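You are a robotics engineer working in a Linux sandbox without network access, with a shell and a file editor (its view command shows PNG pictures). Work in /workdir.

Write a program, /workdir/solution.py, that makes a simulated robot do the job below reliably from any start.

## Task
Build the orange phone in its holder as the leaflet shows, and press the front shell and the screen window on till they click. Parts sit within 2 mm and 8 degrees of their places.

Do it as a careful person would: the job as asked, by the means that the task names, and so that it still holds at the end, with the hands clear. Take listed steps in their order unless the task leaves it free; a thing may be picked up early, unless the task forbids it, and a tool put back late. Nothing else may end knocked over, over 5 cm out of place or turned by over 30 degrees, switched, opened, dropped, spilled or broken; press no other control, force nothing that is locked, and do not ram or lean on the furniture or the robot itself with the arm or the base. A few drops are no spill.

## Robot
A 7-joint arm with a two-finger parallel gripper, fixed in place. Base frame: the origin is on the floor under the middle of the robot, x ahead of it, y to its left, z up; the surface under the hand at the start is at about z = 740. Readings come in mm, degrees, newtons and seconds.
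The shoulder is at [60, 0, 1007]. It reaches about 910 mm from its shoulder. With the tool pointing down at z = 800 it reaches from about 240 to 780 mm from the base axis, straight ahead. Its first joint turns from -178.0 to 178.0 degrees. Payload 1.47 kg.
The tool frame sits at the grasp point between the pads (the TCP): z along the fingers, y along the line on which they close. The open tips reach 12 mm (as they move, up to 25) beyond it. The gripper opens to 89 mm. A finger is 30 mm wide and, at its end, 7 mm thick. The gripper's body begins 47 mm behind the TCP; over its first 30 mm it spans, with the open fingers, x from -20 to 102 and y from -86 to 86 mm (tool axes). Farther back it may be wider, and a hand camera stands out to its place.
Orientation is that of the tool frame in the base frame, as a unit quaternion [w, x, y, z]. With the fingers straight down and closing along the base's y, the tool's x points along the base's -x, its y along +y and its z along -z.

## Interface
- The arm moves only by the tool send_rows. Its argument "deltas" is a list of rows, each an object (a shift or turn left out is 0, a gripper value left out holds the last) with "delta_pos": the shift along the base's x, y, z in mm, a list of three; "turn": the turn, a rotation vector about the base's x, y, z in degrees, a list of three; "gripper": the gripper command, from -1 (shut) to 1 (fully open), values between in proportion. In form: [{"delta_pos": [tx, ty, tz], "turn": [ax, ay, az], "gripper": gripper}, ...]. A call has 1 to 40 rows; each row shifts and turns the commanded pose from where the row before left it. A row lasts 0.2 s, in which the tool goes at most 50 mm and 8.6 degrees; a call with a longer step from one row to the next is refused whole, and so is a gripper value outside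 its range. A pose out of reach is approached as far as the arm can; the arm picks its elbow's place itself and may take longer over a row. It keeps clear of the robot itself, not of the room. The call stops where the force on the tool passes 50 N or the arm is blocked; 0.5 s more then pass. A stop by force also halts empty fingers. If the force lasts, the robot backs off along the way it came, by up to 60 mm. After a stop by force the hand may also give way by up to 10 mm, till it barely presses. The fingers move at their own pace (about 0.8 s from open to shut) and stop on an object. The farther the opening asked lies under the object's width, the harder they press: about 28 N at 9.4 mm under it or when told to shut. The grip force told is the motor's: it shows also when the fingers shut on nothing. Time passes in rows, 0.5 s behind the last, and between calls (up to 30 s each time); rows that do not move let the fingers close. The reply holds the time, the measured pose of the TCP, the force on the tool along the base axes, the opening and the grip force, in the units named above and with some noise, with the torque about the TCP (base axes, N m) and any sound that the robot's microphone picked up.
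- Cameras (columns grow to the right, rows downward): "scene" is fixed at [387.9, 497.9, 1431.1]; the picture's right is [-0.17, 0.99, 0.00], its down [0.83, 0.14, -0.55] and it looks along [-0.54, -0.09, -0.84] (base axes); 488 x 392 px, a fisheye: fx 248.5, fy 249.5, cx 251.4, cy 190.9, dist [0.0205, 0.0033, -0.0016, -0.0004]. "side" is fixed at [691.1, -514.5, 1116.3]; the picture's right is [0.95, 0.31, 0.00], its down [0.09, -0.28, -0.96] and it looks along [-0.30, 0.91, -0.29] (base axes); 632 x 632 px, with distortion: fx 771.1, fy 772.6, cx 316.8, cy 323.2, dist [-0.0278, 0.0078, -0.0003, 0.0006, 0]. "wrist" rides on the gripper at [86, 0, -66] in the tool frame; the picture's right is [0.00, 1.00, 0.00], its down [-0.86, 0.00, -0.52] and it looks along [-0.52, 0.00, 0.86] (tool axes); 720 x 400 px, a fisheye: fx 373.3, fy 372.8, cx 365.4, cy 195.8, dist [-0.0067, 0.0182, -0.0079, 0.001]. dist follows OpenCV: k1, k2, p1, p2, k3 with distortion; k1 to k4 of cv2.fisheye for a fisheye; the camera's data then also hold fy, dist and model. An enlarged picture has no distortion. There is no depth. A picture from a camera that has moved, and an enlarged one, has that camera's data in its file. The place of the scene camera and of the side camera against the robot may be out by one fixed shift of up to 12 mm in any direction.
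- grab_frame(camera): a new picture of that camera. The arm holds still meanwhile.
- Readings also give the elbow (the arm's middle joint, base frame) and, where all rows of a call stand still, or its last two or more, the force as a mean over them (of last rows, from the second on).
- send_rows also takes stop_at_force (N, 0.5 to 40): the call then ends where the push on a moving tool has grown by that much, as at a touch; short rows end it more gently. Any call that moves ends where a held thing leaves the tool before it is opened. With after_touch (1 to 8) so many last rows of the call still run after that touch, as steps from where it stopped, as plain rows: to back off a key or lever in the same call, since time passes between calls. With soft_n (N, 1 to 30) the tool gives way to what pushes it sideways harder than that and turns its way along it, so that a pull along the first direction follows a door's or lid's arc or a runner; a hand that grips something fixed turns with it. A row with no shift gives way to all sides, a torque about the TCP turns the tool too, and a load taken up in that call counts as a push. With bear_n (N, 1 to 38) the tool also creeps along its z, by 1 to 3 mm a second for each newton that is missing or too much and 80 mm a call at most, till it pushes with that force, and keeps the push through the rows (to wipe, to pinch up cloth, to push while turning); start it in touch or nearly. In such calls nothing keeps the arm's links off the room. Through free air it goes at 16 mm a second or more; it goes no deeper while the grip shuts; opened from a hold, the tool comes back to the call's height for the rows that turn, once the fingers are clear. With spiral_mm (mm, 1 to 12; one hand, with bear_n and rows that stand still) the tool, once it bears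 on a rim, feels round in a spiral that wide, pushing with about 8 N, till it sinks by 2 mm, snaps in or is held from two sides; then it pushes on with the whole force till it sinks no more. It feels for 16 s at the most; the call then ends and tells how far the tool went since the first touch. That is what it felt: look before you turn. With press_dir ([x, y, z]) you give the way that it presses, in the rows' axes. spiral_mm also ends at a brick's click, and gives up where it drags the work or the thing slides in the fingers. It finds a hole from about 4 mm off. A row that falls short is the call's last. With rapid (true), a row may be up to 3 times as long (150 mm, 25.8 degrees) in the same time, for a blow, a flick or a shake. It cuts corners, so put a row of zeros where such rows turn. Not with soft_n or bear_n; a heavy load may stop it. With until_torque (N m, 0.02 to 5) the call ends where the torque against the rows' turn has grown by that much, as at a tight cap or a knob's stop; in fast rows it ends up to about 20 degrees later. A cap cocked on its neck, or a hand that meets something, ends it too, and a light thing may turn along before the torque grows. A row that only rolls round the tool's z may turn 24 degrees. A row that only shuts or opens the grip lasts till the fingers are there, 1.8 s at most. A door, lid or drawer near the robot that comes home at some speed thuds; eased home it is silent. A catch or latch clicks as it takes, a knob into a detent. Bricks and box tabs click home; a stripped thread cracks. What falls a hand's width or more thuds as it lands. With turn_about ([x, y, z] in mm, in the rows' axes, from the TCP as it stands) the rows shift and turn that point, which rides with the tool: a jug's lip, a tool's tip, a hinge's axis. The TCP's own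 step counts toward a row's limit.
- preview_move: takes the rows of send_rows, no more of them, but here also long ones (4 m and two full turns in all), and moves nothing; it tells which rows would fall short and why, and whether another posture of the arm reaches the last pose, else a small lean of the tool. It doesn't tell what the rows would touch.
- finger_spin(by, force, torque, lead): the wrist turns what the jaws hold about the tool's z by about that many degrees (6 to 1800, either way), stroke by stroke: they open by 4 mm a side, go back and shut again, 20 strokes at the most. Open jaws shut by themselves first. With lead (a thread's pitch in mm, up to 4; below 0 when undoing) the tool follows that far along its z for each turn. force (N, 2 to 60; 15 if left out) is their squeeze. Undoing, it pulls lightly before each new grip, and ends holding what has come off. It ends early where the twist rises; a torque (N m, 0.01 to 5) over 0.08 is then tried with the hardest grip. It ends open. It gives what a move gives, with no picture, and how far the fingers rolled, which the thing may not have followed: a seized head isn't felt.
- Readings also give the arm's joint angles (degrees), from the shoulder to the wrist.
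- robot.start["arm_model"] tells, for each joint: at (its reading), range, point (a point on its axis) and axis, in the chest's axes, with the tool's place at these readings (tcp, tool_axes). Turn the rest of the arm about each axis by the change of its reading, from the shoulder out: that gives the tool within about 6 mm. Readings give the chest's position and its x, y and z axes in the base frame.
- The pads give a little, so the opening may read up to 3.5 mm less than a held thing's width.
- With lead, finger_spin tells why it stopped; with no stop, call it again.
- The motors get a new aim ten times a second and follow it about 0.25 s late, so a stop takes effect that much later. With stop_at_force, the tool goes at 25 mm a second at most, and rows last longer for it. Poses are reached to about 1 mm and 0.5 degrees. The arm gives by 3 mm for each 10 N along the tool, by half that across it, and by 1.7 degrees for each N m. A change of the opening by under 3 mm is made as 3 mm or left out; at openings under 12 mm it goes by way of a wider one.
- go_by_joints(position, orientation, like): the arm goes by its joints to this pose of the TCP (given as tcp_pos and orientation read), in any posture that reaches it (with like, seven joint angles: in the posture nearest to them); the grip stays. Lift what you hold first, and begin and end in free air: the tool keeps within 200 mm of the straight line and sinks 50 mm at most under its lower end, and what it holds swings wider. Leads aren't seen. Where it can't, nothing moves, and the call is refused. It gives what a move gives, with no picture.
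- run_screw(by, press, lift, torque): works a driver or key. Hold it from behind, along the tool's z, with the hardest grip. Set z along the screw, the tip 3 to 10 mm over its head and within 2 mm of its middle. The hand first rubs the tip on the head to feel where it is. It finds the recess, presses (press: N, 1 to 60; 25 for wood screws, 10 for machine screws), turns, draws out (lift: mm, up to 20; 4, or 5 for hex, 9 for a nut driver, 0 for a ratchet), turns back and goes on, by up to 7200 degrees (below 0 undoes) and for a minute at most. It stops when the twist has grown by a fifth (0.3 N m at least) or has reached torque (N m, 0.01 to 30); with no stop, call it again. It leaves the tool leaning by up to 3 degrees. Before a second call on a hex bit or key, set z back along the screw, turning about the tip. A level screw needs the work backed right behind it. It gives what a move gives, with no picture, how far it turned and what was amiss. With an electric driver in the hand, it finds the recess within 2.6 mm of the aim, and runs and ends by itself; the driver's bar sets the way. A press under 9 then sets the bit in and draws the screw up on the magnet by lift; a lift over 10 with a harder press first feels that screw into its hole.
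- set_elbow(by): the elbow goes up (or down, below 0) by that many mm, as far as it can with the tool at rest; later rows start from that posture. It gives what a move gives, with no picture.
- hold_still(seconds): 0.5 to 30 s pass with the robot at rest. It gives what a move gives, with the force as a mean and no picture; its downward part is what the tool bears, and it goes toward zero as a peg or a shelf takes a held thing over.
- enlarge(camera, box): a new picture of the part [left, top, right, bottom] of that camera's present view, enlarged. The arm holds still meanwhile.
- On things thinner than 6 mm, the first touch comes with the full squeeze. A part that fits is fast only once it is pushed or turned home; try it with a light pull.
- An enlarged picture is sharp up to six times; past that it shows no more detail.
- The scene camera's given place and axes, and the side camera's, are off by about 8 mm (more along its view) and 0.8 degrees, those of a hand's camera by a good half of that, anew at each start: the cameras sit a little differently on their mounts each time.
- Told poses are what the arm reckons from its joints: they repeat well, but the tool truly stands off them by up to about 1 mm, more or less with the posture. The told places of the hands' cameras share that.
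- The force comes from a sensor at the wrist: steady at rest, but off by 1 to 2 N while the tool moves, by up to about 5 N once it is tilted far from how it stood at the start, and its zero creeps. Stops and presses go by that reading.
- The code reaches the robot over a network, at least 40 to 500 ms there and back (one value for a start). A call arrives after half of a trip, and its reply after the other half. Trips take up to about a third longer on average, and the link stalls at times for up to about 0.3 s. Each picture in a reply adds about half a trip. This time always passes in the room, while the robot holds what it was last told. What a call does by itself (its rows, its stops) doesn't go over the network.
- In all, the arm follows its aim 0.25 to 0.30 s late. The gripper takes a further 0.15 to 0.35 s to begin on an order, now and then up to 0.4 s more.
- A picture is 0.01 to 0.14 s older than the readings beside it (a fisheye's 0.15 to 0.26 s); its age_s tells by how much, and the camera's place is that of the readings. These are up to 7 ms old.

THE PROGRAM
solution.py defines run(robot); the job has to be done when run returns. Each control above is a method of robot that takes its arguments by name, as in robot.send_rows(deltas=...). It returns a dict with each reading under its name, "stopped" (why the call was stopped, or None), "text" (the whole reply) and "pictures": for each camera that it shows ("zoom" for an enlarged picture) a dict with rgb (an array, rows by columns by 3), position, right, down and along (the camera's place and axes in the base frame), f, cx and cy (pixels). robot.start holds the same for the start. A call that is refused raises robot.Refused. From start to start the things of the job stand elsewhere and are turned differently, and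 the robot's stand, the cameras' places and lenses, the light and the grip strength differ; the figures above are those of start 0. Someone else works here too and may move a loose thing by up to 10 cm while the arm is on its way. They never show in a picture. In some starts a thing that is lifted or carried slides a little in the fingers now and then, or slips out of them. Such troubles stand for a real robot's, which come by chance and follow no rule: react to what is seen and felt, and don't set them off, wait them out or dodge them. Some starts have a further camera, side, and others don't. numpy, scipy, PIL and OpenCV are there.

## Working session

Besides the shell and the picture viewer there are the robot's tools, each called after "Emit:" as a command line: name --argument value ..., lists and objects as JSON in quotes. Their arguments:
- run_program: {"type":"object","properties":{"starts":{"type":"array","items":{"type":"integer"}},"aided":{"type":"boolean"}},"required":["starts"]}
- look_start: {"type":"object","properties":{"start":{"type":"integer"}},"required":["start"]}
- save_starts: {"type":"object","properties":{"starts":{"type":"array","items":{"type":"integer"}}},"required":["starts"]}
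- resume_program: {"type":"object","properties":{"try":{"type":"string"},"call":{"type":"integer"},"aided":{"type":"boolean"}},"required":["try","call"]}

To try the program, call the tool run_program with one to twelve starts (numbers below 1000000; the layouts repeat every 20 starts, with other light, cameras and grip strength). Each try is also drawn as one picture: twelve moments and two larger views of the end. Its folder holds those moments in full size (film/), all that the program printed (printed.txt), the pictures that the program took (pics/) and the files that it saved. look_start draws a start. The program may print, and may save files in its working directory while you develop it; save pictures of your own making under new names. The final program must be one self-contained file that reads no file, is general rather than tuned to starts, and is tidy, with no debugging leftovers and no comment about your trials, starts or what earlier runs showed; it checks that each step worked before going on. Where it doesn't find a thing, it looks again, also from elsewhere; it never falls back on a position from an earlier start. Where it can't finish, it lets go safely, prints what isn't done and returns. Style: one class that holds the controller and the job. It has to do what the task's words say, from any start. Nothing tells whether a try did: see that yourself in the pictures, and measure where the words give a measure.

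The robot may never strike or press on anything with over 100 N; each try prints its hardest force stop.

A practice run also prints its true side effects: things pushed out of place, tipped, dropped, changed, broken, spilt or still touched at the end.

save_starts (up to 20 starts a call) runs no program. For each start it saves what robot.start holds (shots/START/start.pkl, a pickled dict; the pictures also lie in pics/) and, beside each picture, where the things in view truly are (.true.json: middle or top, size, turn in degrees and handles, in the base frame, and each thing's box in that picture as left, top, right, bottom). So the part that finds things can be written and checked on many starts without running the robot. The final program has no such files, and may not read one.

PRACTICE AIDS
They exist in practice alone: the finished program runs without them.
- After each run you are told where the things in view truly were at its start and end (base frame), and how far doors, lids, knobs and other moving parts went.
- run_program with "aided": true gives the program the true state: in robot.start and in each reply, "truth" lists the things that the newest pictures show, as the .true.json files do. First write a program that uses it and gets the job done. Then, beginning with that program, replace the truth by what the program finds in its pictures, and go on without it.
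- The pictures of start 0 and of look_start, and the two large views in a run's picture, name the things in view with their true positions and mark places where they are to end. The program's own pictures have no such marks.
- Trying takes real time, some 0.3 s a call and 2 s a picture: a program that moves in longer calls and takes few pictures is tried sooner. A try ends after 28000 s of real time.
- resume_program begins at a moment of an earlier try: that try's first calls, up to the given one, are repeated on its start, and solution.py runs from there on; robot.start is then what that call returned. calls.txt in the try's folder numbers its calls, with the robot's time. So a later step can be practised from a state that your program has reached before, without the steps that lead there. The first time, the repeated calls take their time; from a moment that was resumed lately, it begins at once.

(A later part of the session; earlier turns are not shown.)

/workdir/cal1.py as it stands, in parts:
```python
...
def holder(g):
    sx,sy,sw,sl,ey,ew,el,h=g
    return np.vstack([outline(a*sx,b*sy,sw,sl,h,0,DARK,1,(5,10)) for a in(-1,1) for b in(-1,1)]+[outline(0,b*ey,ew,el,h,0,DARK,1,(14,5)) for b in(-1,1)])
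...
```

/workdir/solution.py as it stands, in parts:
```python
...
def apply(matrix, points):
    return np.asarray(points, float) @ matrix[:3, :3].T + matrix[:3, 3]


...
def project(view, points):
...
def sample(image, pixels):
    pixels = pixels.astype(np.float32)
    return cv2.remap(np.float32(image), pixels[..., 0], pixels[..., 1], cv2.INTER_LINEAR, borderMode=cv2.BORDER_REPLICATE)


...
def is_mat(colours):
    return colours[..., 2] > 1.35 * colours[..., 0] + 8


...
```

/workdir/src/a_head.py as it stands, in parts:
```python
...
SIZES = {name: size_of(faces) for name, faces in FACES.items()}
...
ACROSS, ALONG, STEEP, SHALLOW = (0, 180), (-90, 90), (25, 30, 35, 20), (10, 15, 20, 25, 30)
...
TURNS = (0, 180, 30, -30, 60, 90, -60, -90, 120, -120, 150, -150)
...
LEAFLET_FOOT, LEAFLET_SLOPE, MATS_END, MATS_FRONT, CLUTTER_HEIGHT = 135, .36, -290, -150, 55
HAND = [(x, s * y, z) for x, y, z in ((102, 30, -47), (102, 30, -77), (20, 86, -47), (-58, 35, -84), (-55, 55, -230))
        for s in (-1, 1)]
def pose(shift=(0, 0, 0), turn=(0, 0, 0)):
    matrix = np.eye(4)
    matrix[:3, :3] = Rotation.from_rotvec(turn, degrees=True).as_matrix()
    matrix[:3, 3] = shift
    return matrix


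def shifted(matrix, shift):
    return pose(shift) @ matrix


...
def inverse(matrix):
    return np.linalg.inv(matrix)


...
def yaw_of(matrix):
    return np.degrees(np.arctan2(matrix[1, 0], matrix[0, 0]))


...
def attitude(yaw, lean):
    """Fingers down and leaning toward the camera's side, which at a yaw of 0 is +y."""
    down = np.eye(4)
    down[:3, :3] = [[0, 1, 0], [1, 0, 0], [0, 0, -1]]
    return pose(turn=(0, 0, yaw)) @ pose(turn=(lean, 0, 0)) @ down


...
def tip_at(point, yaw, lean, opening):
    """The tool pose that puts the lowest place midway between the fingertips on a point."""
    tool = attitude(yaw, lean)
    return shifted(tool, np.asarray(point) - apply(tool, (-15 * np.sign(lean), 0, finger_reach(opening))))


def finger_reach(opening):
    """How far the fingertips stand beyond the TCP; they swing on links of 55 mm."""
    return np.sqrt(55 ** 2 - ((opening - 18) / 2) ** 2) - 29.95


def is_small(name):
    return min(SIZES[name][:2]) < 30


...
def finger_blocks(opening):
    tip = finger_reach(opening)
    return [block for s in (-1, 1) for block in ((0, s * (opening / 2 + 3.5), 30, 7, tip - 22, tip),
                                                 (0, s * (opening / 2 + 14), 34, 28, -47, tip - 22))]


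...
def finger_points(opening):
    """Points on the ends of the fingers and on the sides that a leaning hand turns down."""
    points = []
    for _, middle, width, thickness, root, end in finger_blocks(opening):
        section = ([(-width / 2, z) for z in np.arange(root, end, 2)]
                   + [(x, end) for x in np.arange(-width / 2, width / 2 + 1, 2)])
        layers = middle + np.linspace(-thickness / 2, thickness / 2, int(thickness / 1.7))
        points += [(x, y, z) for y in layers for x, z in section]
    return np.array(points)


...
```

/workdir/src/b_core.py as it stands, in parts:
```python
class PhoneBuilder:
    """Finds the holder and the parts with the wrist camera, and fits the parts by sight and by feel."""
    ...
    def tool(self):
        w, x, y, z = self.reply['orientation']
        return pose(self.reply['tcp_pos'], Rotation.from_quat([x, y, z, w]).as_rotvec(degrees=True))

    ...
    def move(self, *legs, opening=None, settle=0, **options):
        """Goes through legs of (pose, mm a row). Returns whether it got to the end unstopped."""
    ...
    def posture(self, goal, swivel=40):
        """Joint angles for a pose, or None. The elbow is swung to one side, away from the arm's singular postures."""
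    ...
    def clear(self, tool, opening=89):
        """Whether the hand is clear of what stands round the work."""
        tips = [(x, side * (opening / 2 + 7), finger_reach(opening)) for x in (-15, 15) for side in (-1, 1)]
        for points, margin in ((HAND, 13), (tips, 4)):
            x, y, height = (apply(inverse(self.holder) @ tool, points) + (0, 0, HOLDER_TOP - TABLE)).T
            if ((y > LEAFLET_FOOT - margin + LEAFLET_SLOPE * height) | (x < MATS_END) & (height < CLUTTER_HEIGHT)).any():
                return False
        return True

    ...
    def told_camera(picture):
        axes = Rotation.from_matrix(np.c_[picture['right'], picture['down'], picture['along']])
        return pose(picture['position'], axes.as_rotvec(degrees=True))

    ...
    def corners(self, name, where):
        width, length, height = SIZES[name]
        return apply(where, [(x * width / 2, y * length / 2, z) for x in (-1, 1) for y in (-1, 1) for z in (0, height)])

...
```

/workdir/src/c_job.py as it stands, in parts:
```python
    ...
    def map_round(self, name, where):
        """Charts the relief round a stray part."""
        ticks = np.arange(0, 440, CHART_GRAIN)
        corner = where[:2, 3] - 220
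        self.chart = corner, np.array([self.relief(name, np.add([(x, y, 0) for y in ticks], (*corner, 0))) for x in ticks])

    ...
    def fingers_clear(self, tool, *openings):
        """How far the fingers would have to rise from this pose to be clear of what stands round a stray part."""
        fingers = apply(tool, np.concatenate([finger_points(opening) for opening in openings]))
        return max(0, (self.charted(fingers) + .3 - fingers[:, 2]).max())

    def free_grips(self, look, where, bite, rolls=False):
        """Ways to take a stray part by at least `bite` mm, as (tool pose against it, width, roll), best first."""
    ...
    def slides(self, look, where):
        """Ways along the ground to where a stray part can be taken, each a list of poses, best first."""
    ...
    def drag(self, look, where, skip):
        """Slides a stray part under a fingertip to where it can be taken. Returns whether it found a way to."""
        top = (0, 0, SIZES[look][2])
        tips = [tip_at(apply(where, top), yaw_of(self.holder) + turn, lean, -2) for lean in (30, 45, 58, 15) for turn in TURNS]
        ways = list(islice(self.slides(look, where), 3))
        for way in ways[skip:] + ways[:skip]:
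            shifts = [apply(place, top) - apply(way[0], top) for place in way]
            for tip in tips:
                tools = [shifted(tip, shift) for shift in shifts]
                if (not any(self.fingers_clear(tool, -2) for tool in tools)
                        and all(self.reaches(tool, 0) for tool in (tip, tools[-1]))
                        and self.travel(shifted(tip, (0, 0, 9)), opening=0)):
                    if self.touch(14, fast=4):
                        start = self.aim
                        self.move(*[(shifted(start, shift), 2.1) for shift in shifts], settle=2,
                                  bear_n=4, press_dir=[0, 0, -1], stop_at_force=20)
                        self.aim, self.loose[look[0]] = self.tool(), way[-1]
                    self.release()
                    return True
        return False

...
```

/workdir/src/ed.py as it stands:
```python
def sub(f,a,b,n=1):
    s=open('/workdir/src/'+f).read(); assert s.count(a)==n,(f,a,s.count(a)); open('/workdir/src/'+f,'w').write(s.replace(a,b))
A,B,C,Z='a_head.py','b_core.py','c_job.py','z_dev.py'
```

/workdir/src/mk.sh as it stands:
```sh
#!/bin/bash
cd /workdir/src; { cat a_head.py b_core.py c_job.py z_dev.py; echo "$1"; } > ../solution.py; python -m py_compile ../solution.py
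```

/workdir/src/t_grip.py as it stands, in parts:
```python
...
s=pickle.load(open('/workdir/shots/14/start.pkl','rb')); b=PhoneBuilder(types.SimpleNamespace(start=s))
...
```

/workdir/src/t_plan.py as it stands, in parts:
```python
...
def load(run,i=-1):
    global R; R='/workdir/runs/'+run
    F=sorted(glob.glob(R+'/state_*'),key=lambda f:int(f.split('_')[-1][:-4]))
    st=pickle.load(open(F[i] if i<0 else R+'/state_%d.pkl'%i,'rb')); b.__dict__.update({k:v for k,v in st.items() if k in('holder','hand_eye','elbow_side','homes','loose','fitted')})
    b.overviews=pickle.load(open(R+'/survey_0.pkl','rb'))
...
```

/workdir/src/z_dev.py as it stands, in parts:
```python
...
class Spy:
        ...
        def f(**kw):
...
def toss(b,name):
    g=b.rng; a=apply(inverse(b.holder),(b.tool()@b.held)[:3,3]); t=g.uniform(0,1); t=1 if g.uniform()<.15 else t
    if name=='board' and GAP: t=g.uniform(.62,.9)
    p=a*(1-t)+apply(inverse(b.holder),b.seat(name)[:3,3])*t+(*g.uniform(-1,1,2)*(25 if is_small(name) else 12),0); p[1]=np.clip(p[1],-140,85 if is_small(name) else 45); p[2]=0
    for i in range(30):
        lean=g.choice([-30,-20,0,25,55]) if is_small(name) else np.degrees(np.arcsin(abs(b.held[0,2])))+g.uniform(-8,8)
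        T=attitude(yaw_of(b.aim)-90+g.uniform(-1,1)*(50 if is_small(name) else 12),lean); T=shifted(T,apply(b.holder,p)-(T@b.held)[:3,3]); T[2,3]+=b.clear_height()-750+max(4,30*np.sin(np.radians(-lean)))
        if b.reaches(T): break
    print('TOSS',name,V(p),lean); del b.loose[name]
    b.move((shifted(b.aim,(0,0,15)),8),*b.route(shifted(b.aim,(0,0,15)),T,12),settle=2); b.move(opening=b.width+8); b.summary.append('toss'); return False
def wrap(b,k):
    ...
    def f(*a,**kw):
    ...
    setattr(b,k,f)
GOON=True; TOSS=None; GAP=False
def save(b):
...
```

```bash
cd /workdir; cat src/t_grip.py; cat > /tmp/t.py <<'E'
import glob,pickle,types
exec(open('/workdir/solution.py').read())
for d in sorted(glob.glob('/workdir/runs/03[34]_*'))[:20]:
    st=sorted(glob.glob(d+'/state_*.pkl'),key=lambda s:int(s.split('_')[-1][:-4]))
    H=pickle.load(open(st[0],'rb'))['holder']; V=pickle.load(open(d+'/survey_0.pkl','rb')); out=[]
    for v,xs in ((V[1],(-180,-100)),(V[2],(100,180))):
        for x in xs:
            y=np.arange(100,150,.25); P=np.array([[(x+dx,t,-10) for t in y] for dx in range(-4,5)])
            c=sample(v['image'],project(v,apply(H,P))).mean(0)*v['balance']
            g=np.gradient(gaussian_filter1d(c[:,2],2)); m=is_mat(sample(v['image'],project(v,apply(H,P+(0,0,6)))).mean(0))
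            out.append('%.1f/%.0f'%(y[g.argmax()],y[m].max() if m.any() else 0))
    print(d[-4:],out)
E
python /tmp/t.py
```

```text
exec(open('/workdir/src/a_head.py').read()+open('/workdir/src/b_core.py').read()+open('/workdir/src/c_job.py').read())
import pickle,types
np.set_printoptions(precision=0,suppress=True,linewidth=200)
s=pickle.load(open('/workdir/shots/14/start.pkl','rb')); b=PhoneBuilder(types.SimpleNamespace(start=s))
level=lambda m: pose(m[:3,3],(0,0,yaw_of(m)))
H=pickle.load(open('/workdir/src/holders.pkl','rb'))
if __name__=='__main__':
  print(s['arm_model']['range'])
  b.holder=level(H[14]); b.holder[2,3]=750
  for yaw,p in((148,(-119,30,-1)),(180,(0,0,9)),(-32,(-119,30,-1))):
    for lean in (-20,-10,0,10,20):
        t=b.holder@b.tip_at(p,yaw,lean,58); print(yaw,lean,b.reaches(t),b.posture(t),b.posture(t,10))
1140 ['137.5/109', '137.5/107', '137.5/110', '137.5/111']
1141 ['137.0/118', '137.0/119', '137.8/119', '137.5/117']
1142 ['137.5/112', '137.5/118', '137.5/114', '137.8/118']
1143 ['137.0/117', '137.0/117', '138.2/125', '138.5/123']
1144 ['134.8/121', '134.8/118', '138.5/112', '138.5/119']
1145 ['119.2/123', '137.2/120', '139.5/108', '139.8/108']
1146 ['136.8/124', '136.8/127', '137.2/120', '137.2/119']
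1147 ['137.2/106', '137.2/107', '137.8/114', '137.8/111']
1148 ['138.5/116', '138.8/117', '141.0/128', '141.5/129']
1149 ['137.2/122', '137.2/120', '137.2/109', '137.2/110']
1150 ['137.8/120', '137.8/116', '137.2/126', '137.0/126']
1151 ['137.0/118', '137.0/117', '137.5/121', '137.5/125']
1152 ['138.5/127', '138.8/125', '139.8/117', '140.0/115']
1153 ['137.5/119', '137.5/122', '137.2/117', '137.2/118']
1154 ['137.8/114', '137.8/115', '137.5/120', '137.5/114']
1155 ['137.5/117', '137.5/108', '138.0/118', '137.8/118']
1156 ['137.5/113', '137.5/114', '137.5/118', '137.8/120']
1157 ['137.0/129', '137.2/128', '137.2/125', '137.2/122']
1158 ['137.2/108', '137.2/110', '138.0/123', '138.0/125']
1159 ['142.0/125', '141.8/127', '141.8/112', '141.8/112']
```

```bash
cd /workdir/src; for f in a_head b_core c_job; do cp $f.py $f.042; done; cat > /tmp/e.py <<'E'
from ed import *
sub(B,"""((HAND, 13), (tips, 4))""","""((HAND, 13), (tips, min(4, opening)))""")
sub(C,"""        tips = [tip_at(apply(where, top), yaw_of(self.holder) + turn, lean, -2) for lean in (30, 45, 58, 15) for turn in TURNS]
""","""        middle = pose(apply(where, top), (0, 0, yaw_of(self.holder)))
        tips = [middle @ tip_at((0, 0, 0), turn, lean, -2) for lean in (30, 45, 58, 15) for turn in TURNS]
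        # At the leaflet's foot there is room only for the fingers' thin side, with the hand tilted toward the robot.
        tips += [middle @ pose((0, -near, 0), (cant, 0, 0)) @ tip_at((0, 6, 0), turn, 10, -2)
                 for near in (0, 1, 2, 3) for cant in (32, 38) for turn in ALONG]
""")
E
PYTHONPATH=. python /tmp/e.py; cat > t_groove.py <<'E'
exec(open('/workdir/src/t_grip.py').read().split("if __name__")[0])
import time,glob,sys
np.set_printoptions(precision=1,suppress=True)
def load(run):
    d=glob.glob('/workdir/runs/*%s'%run)[0]
    F=sorted(glob.glob(d+'/state_*'),key=lambda f:int(f.split('_')[-1][:-4]))
    st=pickle.load(open(F[10],'rb')); b.__dict__.update({k:v for k,v in st.items() if k in('holder','hand_eye','elbow_side','homes','loose','fitted')})
    b.overviews=pickle.load(open(d+'/survey_0.pkl','rb'))
got=[]
b.travel=lambda t,opening=None:(got.append(t),True)[1]; b.touch=lambda *a,**k:True; b.move=lambda *a,**k:True; b.release=lambda:None
def t(run,look,p,yaw):
    load(run); w=b.holder@pose((*p,-10),(0,0,yaw)); t=time.time(); b.loose[look[0]]=w; b.map_round(look[0],w); f=any(b.free_grips(look,w,2))
    got.clear(); r=b.drag(look,w,0); t=time.time()-t
    print(run,look,p,'grip',f,'drag',r,'ways',len(list(islice(b.slides(look,w),1))),(inverse(b.holder)@b.loose[look[0]])[:3,3],[(inverse(b.holder)@g)[:3,2] for g in got],'%.0fs'%t,flush=True)
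t('1153',('left diode','top'),(-158,128),-23)
t('1153',('camera','back'),(62,127),10)
t('1153',('camera','back'),(30,131),0)
t('1150',('ringer','top'),(19,124),0)
t('1150',('ringer','top'),(19,127),0)
for run in ('1140','1144','1147','1149','1158','1159'):
    t(run,('earpiece','top'),(150,127),20)
    t(run,('motor','top'),(110,130),80)
t('1140',('ringer','top'),(-200,124),0)
t('1140',('camera','top'),(-220,117),0)
E
python t_groove.py
```

```text
1153 ('left diode', 'top') (-158, 128) grip False drag False ways 1 [-158.  128.  -10.] [] 5s
1153 ('camera', 'back') (62, 127) grip False drag True ways 1 [ 66.  111.  -10.9] [array([-0.4,  0.7, -0.5])] 3s
1153 ('camera', 'back') (30, 131) grip False drag False ways 1 [ 30. 131. -10.] [] 3s
1150 ('ringer', 'top') (19, 124) grip False drag True ways 1 [ 19. 112. -10.] [array([-0.4,  0.7, -0.5])] 3s
1150 ('ringer', 'top') (19, 127) grip False drag True ways 1 [ 19. 111. -10.] [array([-0.4,  0.7, -0.5])] 3s
1140 ('earpiece', 'top') (150, 127) grip False drag True ways 1 [ 62.  115.   -9.9] [array([-0.4,  0.7, -0.5])] 6s
1140 ('motor', 'top') (110, 130) grip False drag False ways 1 [110. 130. -10.] [] 5s
1144 ('earpiece', 'top') (150, 127) grip False drag True ways 1 [ 78.  115.  -10.2] [array([ 0. ,  0.8, -0.5])] 5s
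1144 ('motor', 'top') (110, 130) grip False drag True ways 1 [ 70.  110.  -10.2] [array([ 0. ,  0.8, -0.5])] 5s
1147 ('earpiece', 'top') (150, 127) grip False drag False ways 1 [150. 127. -10.] [] 6s
1147 ('motor', 'top') (110, 130) grip False drag True ways 1 [ 70.  110.  -10.4] [array([ 0.2,  0.5, -0.8])] 5s
1149 ('earpiece', 'top') (150, 127) grip False drag True ways 1 [114.  115.  -10.9] [array([-0.4,  0.7, -0.5])] 6s
1149 ('motor', 'top') (110, 130) grip False drag True ways 1 [106.  114.  -10.9] [array([ 0.2,  0.5, -0.8])] 5s
1158 ('earpiece', 'top') (150, 127) grip False drag False ways 1 [150. 127. -10.] [] 4s
1158 ('motor', 'top') (110, 130) grip False drag False ways 1 [110. 130. -10.] [] 5s
1159 ('earpiece', 'top') (150, 127) grip False drag True ways 1 [ 62.  115.  -10.7] [array([-0.4,  0.7, -0.5])] 6s
1159 ('motor', 'top') (110, 130) grip False drag True ways 1 [ 74.  110.  -10.7] [array([ 0.2,  0.5, -0.8])] 5s
1140 ('ringer', 'top') (-200, 124) grip False drag False ways 1 [-200.  124.  -10.] [] 8s
1140 ('camera', 'top') (-220, 117) grip True drag True ways 1 [-212.   117.    -9.9] [array([-0. ,  0.7, -0.7])] 3s
```

```bash
cd /workdir/src; cat > /tmp/t.py <<'E'
exec(open('/workdir/src/t_groove.py').read().split("t('1153'")[0])
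def why(run,look,p,yaw):
    load(run); where=b.holder@pose((*p,-10),(0,0,yaw)); b.loose[look[0]]=where; b.map_round(look[0],where); top=(0,0,SIZES[look][2])
    way=next(b.slides(look,where)); print(run,look,p,'holder',b.holder[:2,3],[tuple(np.round((inverse(b.holder)@w)[:3,3],1).tolist()) for w in way[::4]])
    middle = pose(apply(where, top), (0, 0, yaw_of(b.holder))); shifts = [apply(place, top) - apply(way[0], top) for place in way]
    for near,cant,lean in ((0,32,10),(3,32,10),(2,38,10),(2,45,10),(2,38,25),(2,38,-15)):
        out=[]
        for turn in ALONG:
            tip=middle @ pose((0, -near, 0), (cant, 0, 0)) @ tip_at((0, 6, 0), turn, lean, -2); tools=[shifted(tip,s) for s in shifts]
            x,y,h=(apply(inverse(b.holder)@tip,HAND)+(0,0,10)).T
            out.append('f %.1f clear %s (hand %.0f) post %s'%(max(b.fingers_clear(t,-2) for t in tools),[int(b.clear(t,0)) for t in (tip,tools[-1])],(135+.36*h-y).min(),[int(b.posture(t) is not None) for t in (tip,tools[-1])]))
        print('  ',near,cant,lean,' | '.join(out))
why('1153',('left diode','top'),(-158,128),-23)
why('1153',('camera','back'),(30,131),0)
why('1140',('motor','top'),(110,130),80)
why('1147',('earpiece','top'),(150,127),20)
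why('1158',('earpiece','top'),(150,127),20)
why('1140',('ringer','top'),(-200,124),0)
E
python /tmp/t.py
```

```text
1153 ('left diode', 'top') (-158, 128) holder [569.3 228.8] [(-158.0, 128.0, -10.9), (-142.0, 128.0, -10.9), (-126.0, 128.0, -10.9), (-110.0, 128.0, -10.9), (-94.0, 128.0, -10.9), (-78.0, 128.0, -10.9), (-74.0, 116.0, -10.9), (-62.0, 112.0, -10.9)]
   0 32 10 f 4.5 clear [0, 1] (hand 12) post [1, 1] | f 5.9 clear [0, 1] (hand 12) post [1, 1]
   3 32 10 f 4.5 clear [1, 1] (hand 15) post [1, 1] | f 6.5 clear [1, 1] (hand 15) post [1, 1]
   2 38 10 f 7.6 clear [1, 1] (hand 27) post [0, 1] | f 7.6 clear [1, 1] (hand 27) post [1, 1]
   2 45 10 f 11.3 clear [1, 1] (hand 42) post [0, 0] | f 11.3 clear [1, 1] (hand 42) post [1, 0]
   2 38 25 f 9.4 clear [1, 1] (hand 30) post [0, 0] | f 8.7 clear [1, 1] (hand 30) post [1, 1]
   2 38 -15 f 8.1 clear [1, 1] (hand 19) post [1, 1] | f 8.1 clear [1, 1] (hand 19) post [1, 1]
1153 ('camera', 'back') (30, 131) holder [569.3 228.8] [(30.0, 131.0, -10.9), (30.0, 115.0, -10.9)]
   0 32 10 f 0.0 clear [0, 1] (hand 9) post [1, 1] | f 0.0 clear [0, 1] (hand 9) post [1, 1]
   3 32 10 f 0.0 clear [0, 1] (hand 12) post [1, 1] | f 0.0 clear [0, 1] (hand 12) post [1, 1]
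   2 38 10 f 0.4 clear [1, 1] (hand 25) post [1, 1] | f 0.7 clear [1, 1] (hand 25) post [1, 1]
   2 45 10 f 4.1 clear [1, 1] (hand 40) post [1, 1] | f 4.7 clear [1, 1] (hand 40) post [1, 1]
   2 38 25 f 2.2 clear [1, 1] (hand 27) post [1, 1] | f 1.5 clear [1, 1] (hand 27) post [1, 1]
   2 38 -15 f 0.9 clear [1, 1] (hand 17) post [1, 1] | f 0.9 clear [1, 1] (hand 17) post [1, 1]
1140 ('motor', 'top') (110, 130) holder [463.7 264.7] [(110.0, 130.0, -9.9), (106.0, 118.0, -9.9), (94.0, 114.0, -9.9)]
   0 32 10 f 0.5 clear [0, 1] (hand 10) post [1, 1] | f 0.5 clear [0, 1] (hand 10) post [1, 1]
   3 32 10 f 0.5 clear [1, 1] (hand 13) post [1, 1] | f 0.5 clear [1, 1] (hand 13) post [1, 1]
   2 38 10 f 3.6 clear [1, 1] (hand 26) post [1, 1] | f 3.6 clear [1, 1] (hand 26) post [1, 1]
   2 45 10 f 7.2 clear [1, 1] (hand 41) post [0, 0] | f 7.2 clear [1, 1] (hand 41) post [0, 0]
   2 38 25 f 5.3 clear [1, 1] (hand 28) post [0, 0] | f 5.3 clear [1, 1] (hand 28) post [1, 1]
   2 38 -15 f 4.0 clear [1, 1] (hand 18) post [1, 1] | f 4.0 clear [1, 1] (hand 18) post [1, 1]
1147 ('earpiece', 'top') (150, 127) holder [639.3 229.6] [(150.0, 127.0, -10.4), (138.0, 123.0, -10.4), (122.0, 123.0, -10.4), (106.0, 123.0, -10.4), (90.0, 123.0, -10.4), (78.0, 119.0, -10.4), (66.0, 115.0, -10.4)]
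   0 32 10 f 1.9 clear [0, 1] (hand 13) post [1, 1] | f 1.9 clear [0, 1] (hand 13) post [1, 1]
   3 32 10 f 1.9 clear [1, 1] (hand 16) post [1, 1] | f 1.9 clear [1, 1] (hand 16) post [1, 1]
   2 38 10 f 5.0 clear [1, 1] (hand 28) post [1, 1] | f 5.0 clear [1, 1] (hand 28) post [1, 1]
   2 45 10 f 8.6 clear [1, 1] (hand 43) post [1, 1] | f 8.6 clear [1, 1] (hand 43) post [1, 1]
   2 38 25 f 6.8 clear [1, 1] (hand 31) post [1, 1] | f 6.8 clear [1, 1] (hand 31) post [0, 1]
   2 38 -15 f 5.5 clear [1, 1] (hand 20) post [1, 1] | f 5.5 clear [1, 1] (hand 20) post [1, 1]
1158 ('earpiece', 'top') (150, 127) holder [462.7 335.3] [(150.0, 127.0, -10.2), (134.0, 127.0, -10.2), (118.0, 127.0, -10.2), (102.0, 127.0, -10.2), (86.0, 127.0, -10.2), (70.0, 127.0, -10.2), (62.0, 119.0, -10.2), (50.0, 115.0, -10.2)]
   0 32 10 f 2.1 clear [0, 1] (hand 13) post [1, 1] | f 2.1 clear [0, 1] (hand 13) post [1, 1]
   3 32 10 f 2.1 clear [1, 1] (hand 16) post [1, 1] | f 2.1 clear [1, 1] (hand 16) post [1, 1]
   2 38 10 f 5.2 clear [1, 1] (hand 28) post [1, 1] | f 5.2 clear [1, 1] (hand 28) post [1, 1]
   2 45 10 f 8.9 clear [1, 1] (hand 43) post [0, 0] | f 8.9 clear [1, 1] (hand 43) post [1, 1]
   2 38 25 f 7.0 clear [1, 1] (hand 31) post [1, 0] | f 7.0 clear [1, 1] (hand 31) post [1, 1]
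   2 38 -15 f 5.7 clear [1, 1] (hand 20) post [1, 1] | f 5.7 clear [1, 1] (hand 20) post [1, 1]
1140 ('ringer', 'top') (-200, 124) holder [463.7 264.7] [(-200.0, 124.0, -9.9), (-212.0, 120.0, -9.9), (-228.0, 120.0, -9.9), (-244.0, 120.0, -9.9), (-260.0, 120.0, -9.9), (-260.0, 104.0, -9.9), (-264.0, 92.0, -9.9), (-264.0, 76.0, -9.9)]
   0 32 10 f 0.0 clear [1, 1] (hand 16) post [0, 0] | f 0.0 clear [1, 0] (hand 16) post [1, 1]
   3 32 10 f 0.0 clear [1, 1] (hand 19) post [0, 0] | f 0.0 clear [1, 0] (hand 19) post [1, 1]
   2 38 10 f 0.0 clear [1, 1] (hand 32) post [0, 1] | f 0.0 clear [1, 0] (hand 32) post [1, 1]
   2 45 10 f 0.2 clear [1, 1] (hand 47) post [1, 1] | f 0.2 clear [0, 0] (hand 47) post [1, 1]
   2 38 25 f 0.0 clear [1, 0] (hand 34) post [0, 1] | f 0.0 clear [1, 0] (hand 34) post [1, 1]
   2 38 -15 f 0.0 clear [1, 0] (hand 24) post [0, 1] | f 0.0 clear [0, 0] (hand 24) post [1, 1]
```

```bash
cd /workdir; cat src/t_hand2.py | head -30; ls runs/042_start1294/pics | grep -v zoom | head -20; ls runs/042_start1294/pics | grep -v zoom | wc -l; ls -d runs/*/pics/*side.png | wc -l;  ls -d runs/*/pics/*side.png | grep -v 000_ | head; python - <<'E'
import cv2,glob
for f in sorted(glob.glob('/workdir/runs/042_*/film/11*')): print(f,cv2.imread(f).shape)
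E
```

```text
exec(open('/workdir/src/t_grip.py').read().split("if __name__")[0])
T=pickle.load(open('/workdir/src/truth.pkl','rb'))
new=b.reaches
def old(tool, opening=89):
    tips = [(15, side * (opening / 2 + 7), finger_reach(opening)) for side in (-1, 1)]
    _, y, z = apply(inverse(b.holder) @ tool, HAND + tips).T
    return (y < 122 + LEAFLET_SLOPE * (z + HOLDER_TOP - TABLE)).all() and b.posture(tool) is not None
for L in range(20):
    b.holder=level(H[L]); b.holder[2,3]=750; b.fitted={k:np.eye(4) for k in('housing','board','shell')}; b.elbow_side=-1 if bearing_of(b.holder)>0 else 1
    out=[]; xs=[]
    for n in STEPS:
        w=T[L].get(n)
        if w is None: continue
        xs.append((inverse(b.holder)@w)[0,3])
        if is_round(n): w=b.presented(n,pose(w[:3,3],(0,0,yaw_of(b.holder))))
        G=[]
        for b.reaches in (old,new):
            g=b.grip(n,w); G.append(None if g is None else (round(yaw_of(g)-90+360)%360,round(np.degrees(np.arccos(-g[2,2])))))
        if G[0]!=G[1] or g is None: out.append((n,G))
        if g is not None:
            ok=[any(b.reaches(shifted(w@g@pose((0,s,0)),(0,0,l))) for s in ss for l in (20,35,50)) for ss in ((50,-50),(0,))]
            if not all(ok): out.append((n,'view',ok))
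    print(L,'%.0f %.0f'%(min(xs),max(xs)),out)
000_scene.json
000_scene.png
000_side.json
000_side.png
000_wrist.json
000_wrist.png
6
128
/workdir/runs/042_start1292/film/11_1233s.png (400, 640, 3)
/workdir/runs/042_start1293/film/11_946s.png (400, 640, 3)
/workdir/runs/042_start1294/film/11_1247s.png (400, 640, 3)
/workdir/runs/042_start1295/film/11_1428s.png (400, 640, 3)
/workdir/runs/042_start1296/film/11_1301s.png (400, 640, 3)
/workdir/runs/042_start1297/film/11_1449s.png (400, 640, 3)
/workdir/runs/042_start1298/film/11_1227s.png (400, 640, 3)
/workdir/runs/042_start1299/film/11_2104s.png (400, 640, 3)
/workdir/runs/042_start1302/film/11_1292s.png (400, 640, 3)
/workdir/runs/042_start1303/film/11_1498s.png (400, 640, 3)
/workdir/runs/042_start1304/film/11_1370s.png (400, 640, 3)
/workdir/runs/042_start1311/film/11_1410s.png (400, 640, 3)
```

```bash
cd /workdir/src; { cat a_head.py b_core.py c_job.py; cat <<'E'

def run(robot):
    import pickle
    b=PhoneBuilder(robot); side=robot.start['pictures']['side']
    d=np.array(side['position'])-b.aim[:3,3]; yaw=np.degrees(np.arctan2(-d[1],-d[0]))
    T=shifted(attitude(yaw-90,0),b.aim[:3,3]+(0,0,-30)); b.move((T,20),settle=5); out=[]
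    for o in (89,0):
        b.move(opening=o); b.move(settle=5)
        v=dict(camera=b.told_camera(side),centre=np.array([side['cx'],side['cy']]),focal=np.array([side['f']]*2),fisheye=None)
        c=project(v,apply(b.tool(),(0,0,-50)))
        r=robot.enlarge(camera='side',box=np.r_[c-160,c+160].clip(0,631).tolist()); out.append((b.tool(),r['pictures']['zoom']))
    pickle.dump(out,open('hand.pkl','wb'))
E
} > ../solution.py
```

```text
(no output)
```

Emit:
run_program --starts '[0]' --aided true

```text
start 0: the program ran to its end; ended at 9 s after 7 calls; force stops 0; side effects: none; picture: runs/043_start0/film.png
truly, at the start (base frame, mm): rear housing middle [343.0, 436.0, 752.0], turned -47.0 degrees; phone cell middle [580.0, 249.0, 756.0], turned -44.0 degrees; ringer middle [626.0, 210.0, 756.0], turned -44.0 degrees; vibrator motor middle [491.0, 152.0, 756.0], turned -44.0 degrees; rear camera middle [534.0, 110.0, 756.0], turned -44.0 degrees; torch diode middle [456.0, 117.0, 756.0], turned -44.0 degrees; torch diode middle [499.0, 75.0, 756.0], turned -44.0 degrees; earphone connector middle [574.0, 66.0, 756.0], turned -44.0 degrees; aerial strip middle [547.0, 176.0, 756.0], turned -44.0 degrees; charging connector middle [540.0, 31.0, 756.0], turned -44.0 degrees; mouthpiece capsule middle [421.0, 81.0, 756.0], turned -44.0 degrees; main board middle [648.0, 138.0, 754.0], turned -44.0 degrees; phone screen middle [251.0, 350.0, 755.0], turned -47.0 degrees; earpiece middle [464.0, 39.0, 755.0], turned -44.0 degrees; call key strip middle [261.0, 232.0, 757.0], turned -47.0 degrees; number pad middle [195.0, 297.0, 757.0], turned -47.0 degrees
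truly, at the end (base frame, mm): rear housing middle [343.0, 436.0, 752.0], turned -47.0 degrees; phone cell middle [580.0, 249.0, 756.0], turned -44.0 degrees; ringer middle [626.0, 210.0, 756.0], turned -44.0 degrees; vibrator motor middle [491.0, 152.0, 756.0], turned -44.0 degrees; rear camera middle [534.0, 110.0, 756.0], turned -44.0 degrees; torch diode middle [456.0, 117.0, 756.0], turned -44.0 degrees; torch diode middle [499.0, 75.0, 756.0], turned -44.0 degrees; earphone connector middle [574.0, 66.0, 756.0], turned -44.0 degrees; aerial strip middle [547.0, 176.0, 756.0], turned -44.0 degrees; charging connector middle [540.0, 31.0, 756.0], turned -44.0 degrees; mouthpiece capsule middle [421.0, 81.0, 756.0], turned -44.0 degrees; main board middle [648.0, 138.0, 754.0], turned -44.0 degrees; phone screen middle [251.0, 350.0, 755.0], turned -47.0 degrees; earpiece middle [464.0, 39.0, 755.0], turned -44.0 degrees; call key strip middle [261.0, 232.0, 757.0], turned -47.0 degrees; number pad middle [195.0, 297.0, 757.0], turned -47.0 degrees
```

```bash
cd /workdir; cp src/final_042.py solution.py; cat > /tmp/t.py <<'E'
import glob,pickle
exec(open('/workdir/solution.py').read())
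ims=[]
for (T,p),o in zip(pickle.load(open(glob.glob('runs/043*/hand.pkl')[0],'rb')),(89,-2)):
    v=dict(camera=PhoneBuilder.told_camera(p),centre=np.array([p['cx'],p['cy']]),focal=np.array([p['f']]*2),fisheye=None)
    y,z=np.meshgrid(np.arange(-100,100,.25),np.arange(-130,45,.25))
    im=np.clip(sample(p['rgb'],project(v,apply(T,np.stack([y*0-15,y,z],-1))))**.75*4.2,0,255).astype(np.uint8)[:,:,::-1].copy()
    for k in range(-100,100,10):
        for j in range(-130,45,10): cv2.circle(im,((k+100)*4,(j+130)*4),3 if k%50==0 and j%50==0 else 1,(0,255,255),-1)
    ims.append(im)
cv2.imwrite('v/a.png',np.hstack(ims))
E
python /tmp/t.py
```

```text
(no output)
```

View /workdir/v/a.png

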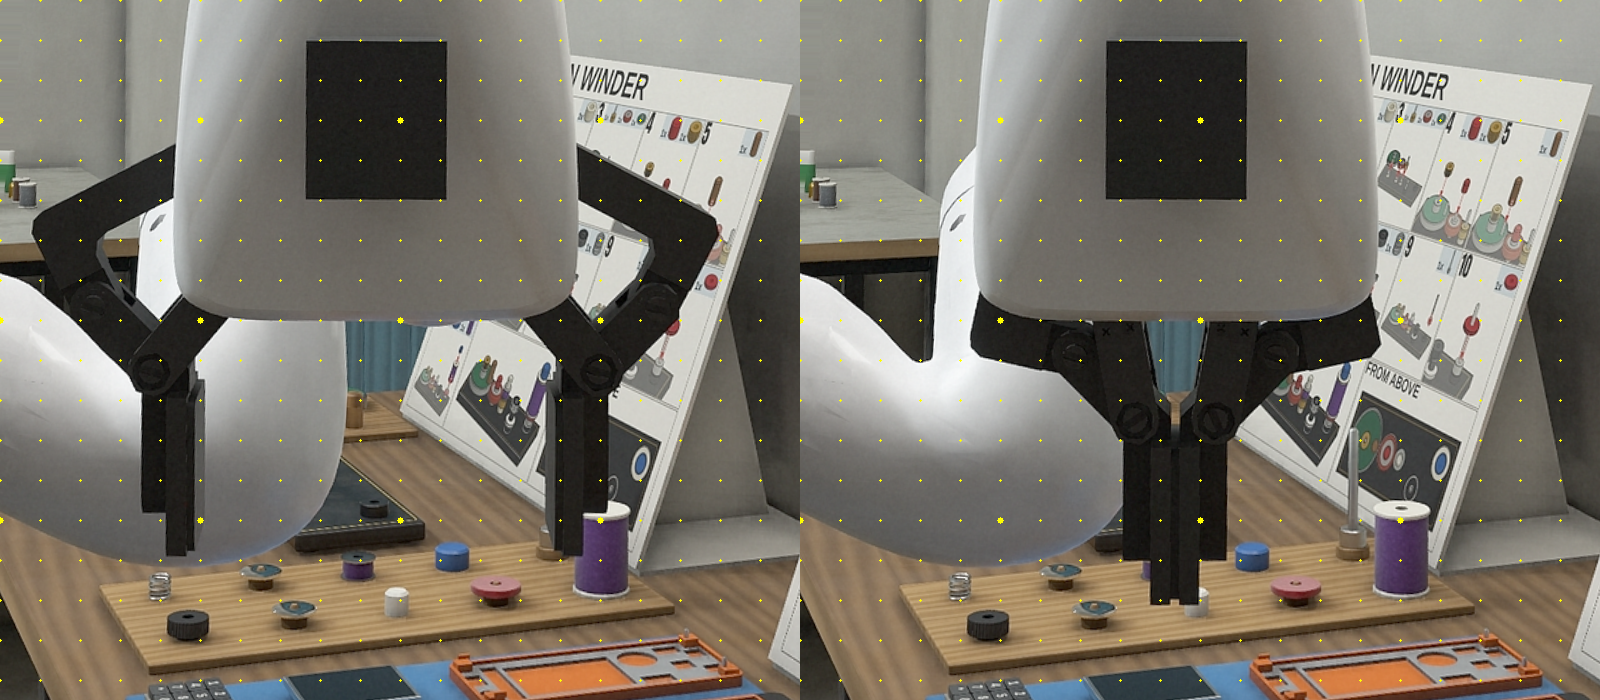

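```bash
cd /workdir/src; cat > /tmp/e.py <<'E'
from ed import *
sub(A,"""    points = []
    for _, middle, width, thickness, root, end in finger_blocks(opening):
        section = ([(-width / 2, z) for z in np.arange(root, end, 2)]
                   + [(x, end) for x in np.arange(-width / 2, width / 2 + 1, 2)])
        layers = middle + np.linspace(-thickness / 2, thickness / 2, int(thickness / 1.7))
        points += [(x, y, z) for y in layers for x, z in section]
    return np.array(points)
""","""    tip, points = finger_reach(opening), []
    for half, end, layers in ((15, tip, (0, 2.3, 4.7, 7)), (11, tip - 11, (9.3, 11.7, 14))):
        section = [(-half, z) for z in np.arange(-47, end, 2)] + [(x, end) for x in range(-half, half + 1, 2)]
        points += [(x, side * (opening / 2 + y), z) for side in (-1, 1) for y in layers for x, z in section]
    return np.array(points)
""")
sub(B,"""        for points, margin in ((HAND, 13), (tips, min(4, opening))):""",
"""        hand = HAND if opening else [(x, np.clip(y, -55, 55), z) for x, y, z in HAND]
        for points, margin in ((hand, 13), (tips, min(4, opening))):""")
sub(C,"""        # At the leaflet's foot there is room only for the fingers' thin side, with the hand tilted toward the robot.
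        tips += [middle @ pose((0, -near, 0), (cant, 0, 0)) @ tip_at((0, 6, 0), turn, 10, -2)
                 for near in (0, 1, 2, 3) for cant in (32, 38) for turn in ALONG]
""","""        if (inverse(self.holder) @ middle)[1, 3] > LEAFLET_FOOT - 17:
            # At the leaflet's foot there is room only for the fingers' thin side, with the hand tilted toward the robot.
            tips = [middle @ pose((0, -near, 0), (cant, 0, 0)) @ tip_at((0, 5, 0), turn, 10, -2)
                    for near in (0, 1, 2) for cant in (27, 33, 40) for turn in ALONG] + tips
""")
E
PYTHONPATH=. python /tmp/e.py; python t_groove.py; sed -i 's/for near,cant,lean in .*/for near,cant,lean in ((0,22,10),(0,27,10),(1,27,10),(2,27,10),(2,33,10),(2,40,10),(1,27,30)):/; s/(0, 6, 0)/(0, 5, 0)/' /dev/null
```

```text
1153 ('left diode', 'top') (-158, 128) grip False drag False ways 1 [-158.  128.  -10.] [] 5s
1153 ('camera', 'back') (62, 127) grip False drag True ways 1 [ 66.  111.  -10.9] [array([ 0.2,  0.4, -0.9])] 4s
1153 ('camera', 'back') (30, 131) grip False drag True ways 1 [ 30.  107.  -10.9] [array([ 0.2,  0.6, -0.8])] 3s
1150 ('ringer', 'top') (19, 124) grip False drag True ways 1 [ 19. 112. -10.] [array([ 0.2,  0.4, -0.9])] 3s
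1150 ('ringer', 'top') (19, 127) grip False drag True ways 1 [ 19. 111. -10.] [array([ 0.2,  0.4, -0.9])] 3s
1140 ('earpiece', 'top') (150, 127) grip False drag True ways 1 [ 74.  115.   -9.9] [array([ 0.2,  0.4, -0.9])] 6s
1140 ('motor', 'top') (110, 130) grip False drag True ways 1 [ 86.  114.   -9.9] [array([ 0.2,  0.6, -0.8])] 5s
1144 ('earpiece', 'top') (150, 127) grip False drag True ways 1 [ 78.  115.  -10.2] [array([ 0.2,  0.4, -0.9])] 5s
1144 ('motor', 'top') (110, 130) grip False drag True ways 1 [ 70.  110.  -10.2] [array([-0.2,  0.6, -0.8])] 4s
1147 ('earpiece', 'top') (150, 127) grip False drag True ways 1 [ 58.  115.  -10.4] [array([-0.2,  0.5, -0.8])] 5s
1147 ('motor', 'top') (110, 130) grip False drag True ways 1 [ 70.  110.  -10.4] [array([ 0.2,  0.6, -0.8])] 4s
1149 ('earpiece', 'top') (150, 127) grip False drag True ways 1 [114.  115.  -10.9] [array([ 0.2,  0.4, -0.9])] 5s
1149 ('motor', 'top') (110, 130) grip False drag True ways 1 [106.  114.  -10.9] [array([ 0.2,  0.6, -0.8])] 5s
1158 ('earpiece', 'top') (150, 127) grip False drag True ways 1 [ 42.  115.  -10.2] [array([-0.2,  0.4, -0.9])] 4s
1158 ('motor', 'top') (110, 130) grip False drag True ways 1 [ 46.  110.  -10.2] [array([-0.2,  0.6, -0.8])] 4s
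1159 ('earpiece', 'top') (150, 127) grip False drag True ways 1 [ 62.  115.  -10.7] [array([ 0.2,  0.4, -0.9])] 5s
1159 ('motor', 'top') (110, 130) grip False drag True ways 1 [ 74.  110.  -10.7] [array([ 0.2,  0.5, -0.8])] 5s
1140 ('ringer', 'top') (-200, 124) grip False drag False ways 1 [-200.  124.  -10.] [] 7s
1140 ('camera', 'top') (-220, 117) grip True drag True ways 1 [-212.   117.    -9.9] [array([-0. ,  0.7, -0.7])] 3ssed: couldn't edit /dev/null: not a regular file
```

```bash
cd /workdir/src; cat > /tmp/t.py <<'E'
exec(open('/workdir/src/t_groove.py').read().split("t('1153'")[0])
def why(run,look,p,yaw):
    load(run); where=b.holder@pose((*p,-10),(0,0,yaw)); b.loose[look[0]]=where; b.map_round(look[0],where); top=(0,0,SIZES[look][2])
    way=next(b.slides(look,where)); print(run,look,p,'shell',b.corners('shell',inverse(b.holder)@b.loose['shell'])[[3,7]],[tuple(np.round((inverse(b.holder)@w)[:2,3]).tolist()) for w in way[::4]])
    middle = pose(apply(where, top), (0, 0, yaw_of(b.holder))); shifts = [apply(place, top) - apply(way[0], top) for place in way]
    for near,cant,lean in ((0,15,10),(0,20,10),(0,24,10),(0,27,10),(-1,27,10),(0,27,25),(0,24,25),(0,27,35)):
        out=[]
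        for turn in ALONG:
            tip=middle @ pose((0, -near, 0), (cant, 0, 0)) @ tip_at((0, 5, 0), turn, lean, -2); tools=[shifted(tip,s) for s in shifts]
            x,y,h=(apply(inverse(b.holder)@tip,np.clip(HAND,(-999,-55,-999),(999,55,999)))+(0,0,10)).T
            out.append('f %.1f clear %s (hand %.0f) post %s'%(max(b.fingers_clear(t,-2) for t in tools),[int(b.clear(t,0)) for t in (tip,tools[-1])],(135+.36*h-y).min(),[int(b.posture(t) is not None) for t in (tip,tools[-1])]))
        print('  ',near,cant,lean,' | '.join(out))
why('1153',('left diode','top'),(-158,128),-23)
why('1140',('ringer','top'),(-200,124),0)
E
python /tmp/t.py
```

```text
1153 ('left diode', 'top') (-158, 128) shell [[-160.2  114.6    6.1]
 [-102.4  117.     6.1]] [(-158.0, 128.0), (-142.0, 128.0), (-126.0, 128.0), (-110.0, 128.0), (-94.0, 128.0), (-78.0, 128.0), (-74.0, 116.0), (-62.0, 112.0)]
   0 15 10 f 1.3 clear [0, 1] (hand 3) post [1, 1] | f 5.6 clear [0, 1] (hand 3) post [1, 1]
   0 20 10 f 2.2 clear [0, 1] (hand 12) post [1, 1] | f 5.8 clear [0, 1] (hand 12) post [1, 1]
   0 24 10 f 3.1 clear [0, 1] (hand 19) post [1, 1] | f 6.9 clear [0, 1] (hand 19) post [1, 1]
   0 27 10 f 3.7 clear [0, 1] (hand 24) post [1, 1] | f 6.8 clear [0, 1] (hand 24) post [1, 1]
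   -1 27 10 f 3.7 clear [0, 1] (hand 23) post [1, 1] | f 6.1 clear [0, 1] (hand 23) post [1, 1]
   0 27 25 f 3.6 clear [0, 1] (hand 27) post [1, 1] | f 3.6 clear [0, 1] (hand 27) post [1, 1]
   0 24 25 f 2.9 clear [0, 1] (hand 21) post [1, 1] | f 2.9 clear [0, 1] (hand 21) post [1, 1]
   0 27 35 f 3.9 clear [0, 1] (hand 26) post [1, 1] | f 3.9 clear [0, 1] (hand 26) post [1, 1]
1140 ('ringer', 'top') (-200, 124) shell [[-141.2  102.6    7.1]
 [ -83.4  101.     7.1]] [(-200.0, 124.0), (-212.0, 120.0), (-228.0, 120.0), (-244.0, 120.0), (-260.0, 120.0), (-260.0, 104.0), (-264.0, 92.0), (-264.0, 76.0)]
   0 15 10 f 0.0 clear [0, 1] (hand 7) post [1, 1] | f 0.0 clear [0, 0] (hand 7) post [1, 1]
   0 20 10 f 0.0 clear [1, 1] (hand 16) post [1, 1] | f 0.0 clear [1, 0] (hand 16) post [1, 1]
   0 24 10 f 0.0 clear [1, 1] (hand 23) post [1, 0] | f 0.0 clear [1, 0] (hand 23) post [1, 1]
   0 27 10 f 0.0 clear [1, 1] (hand 28) post [1, 0] | f 0.0 clear [1, 0] (hand 28) post [1, 1]
   -1 27 10 f 0.0 clear [1, 1] (hand 27) post [1, 0] | f 0.0 clear [1, 0] (hand 27) post [1, 1]
   0 27 25 f 0.0 clear [1, 1] (hand 31) post [0, 0] | f 0.0 clear [1, 0] (hand 31) post [1, 1]
   0 24 25 f 0.0 clear [1, 1] (hand 25) post [0, 0] | f 0.0 clear [1, 0] (hand 25) post [1, 1]
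   0 27 35 f 0.0 clear [0, 0] (hand 30) post [0, 0] | f 0.0 clear [1, 1] (hand 30) post [1, 1]
```

```bash
cd /workdir/src; cat > /tmp/e.py <<'E'
from ed import *
sub(Z,"""    for i in range(30):
        lean=""","""    groove=GROOVE and len(b.tosses)%2==1
    if groove: p=np.array([g.uniform(-60,230),g.uniform(123,130),0])
    for i in range(30):
        lean=""")
sub(Z,"""        T=attitude(yaw_of(b.aim)-90+g.uniform(-1,1)*(50 if is_small(name) else 12),lean);""","""        T=attitude(yaw_of(b.holder)+g.uniform(-15,15),lean:=g.uniform(35,55)) if groove else attitude(yaw_of(b.aim)-90+g.uniform(-1,1)*(50 if is_small(name) else 12),lean);""")
sub(Z,"b.summary.append('toss')","b.summary.append('groove' if groove else 'toss')")
sub(Z,"GAP=False","GAP=False; GROOVE=False")
E
PYTHONPATH=. python /tmp/e.py; ./mk.sh "short(); GROOVE=True; TOSS=lambda g:[str(n) for n in g.choice(SMALL,5,replace=False)]"; rm -rf ../runs/02[5-9]_*/pics ../runs/03*_*/pics
```

```text
(no output)
```

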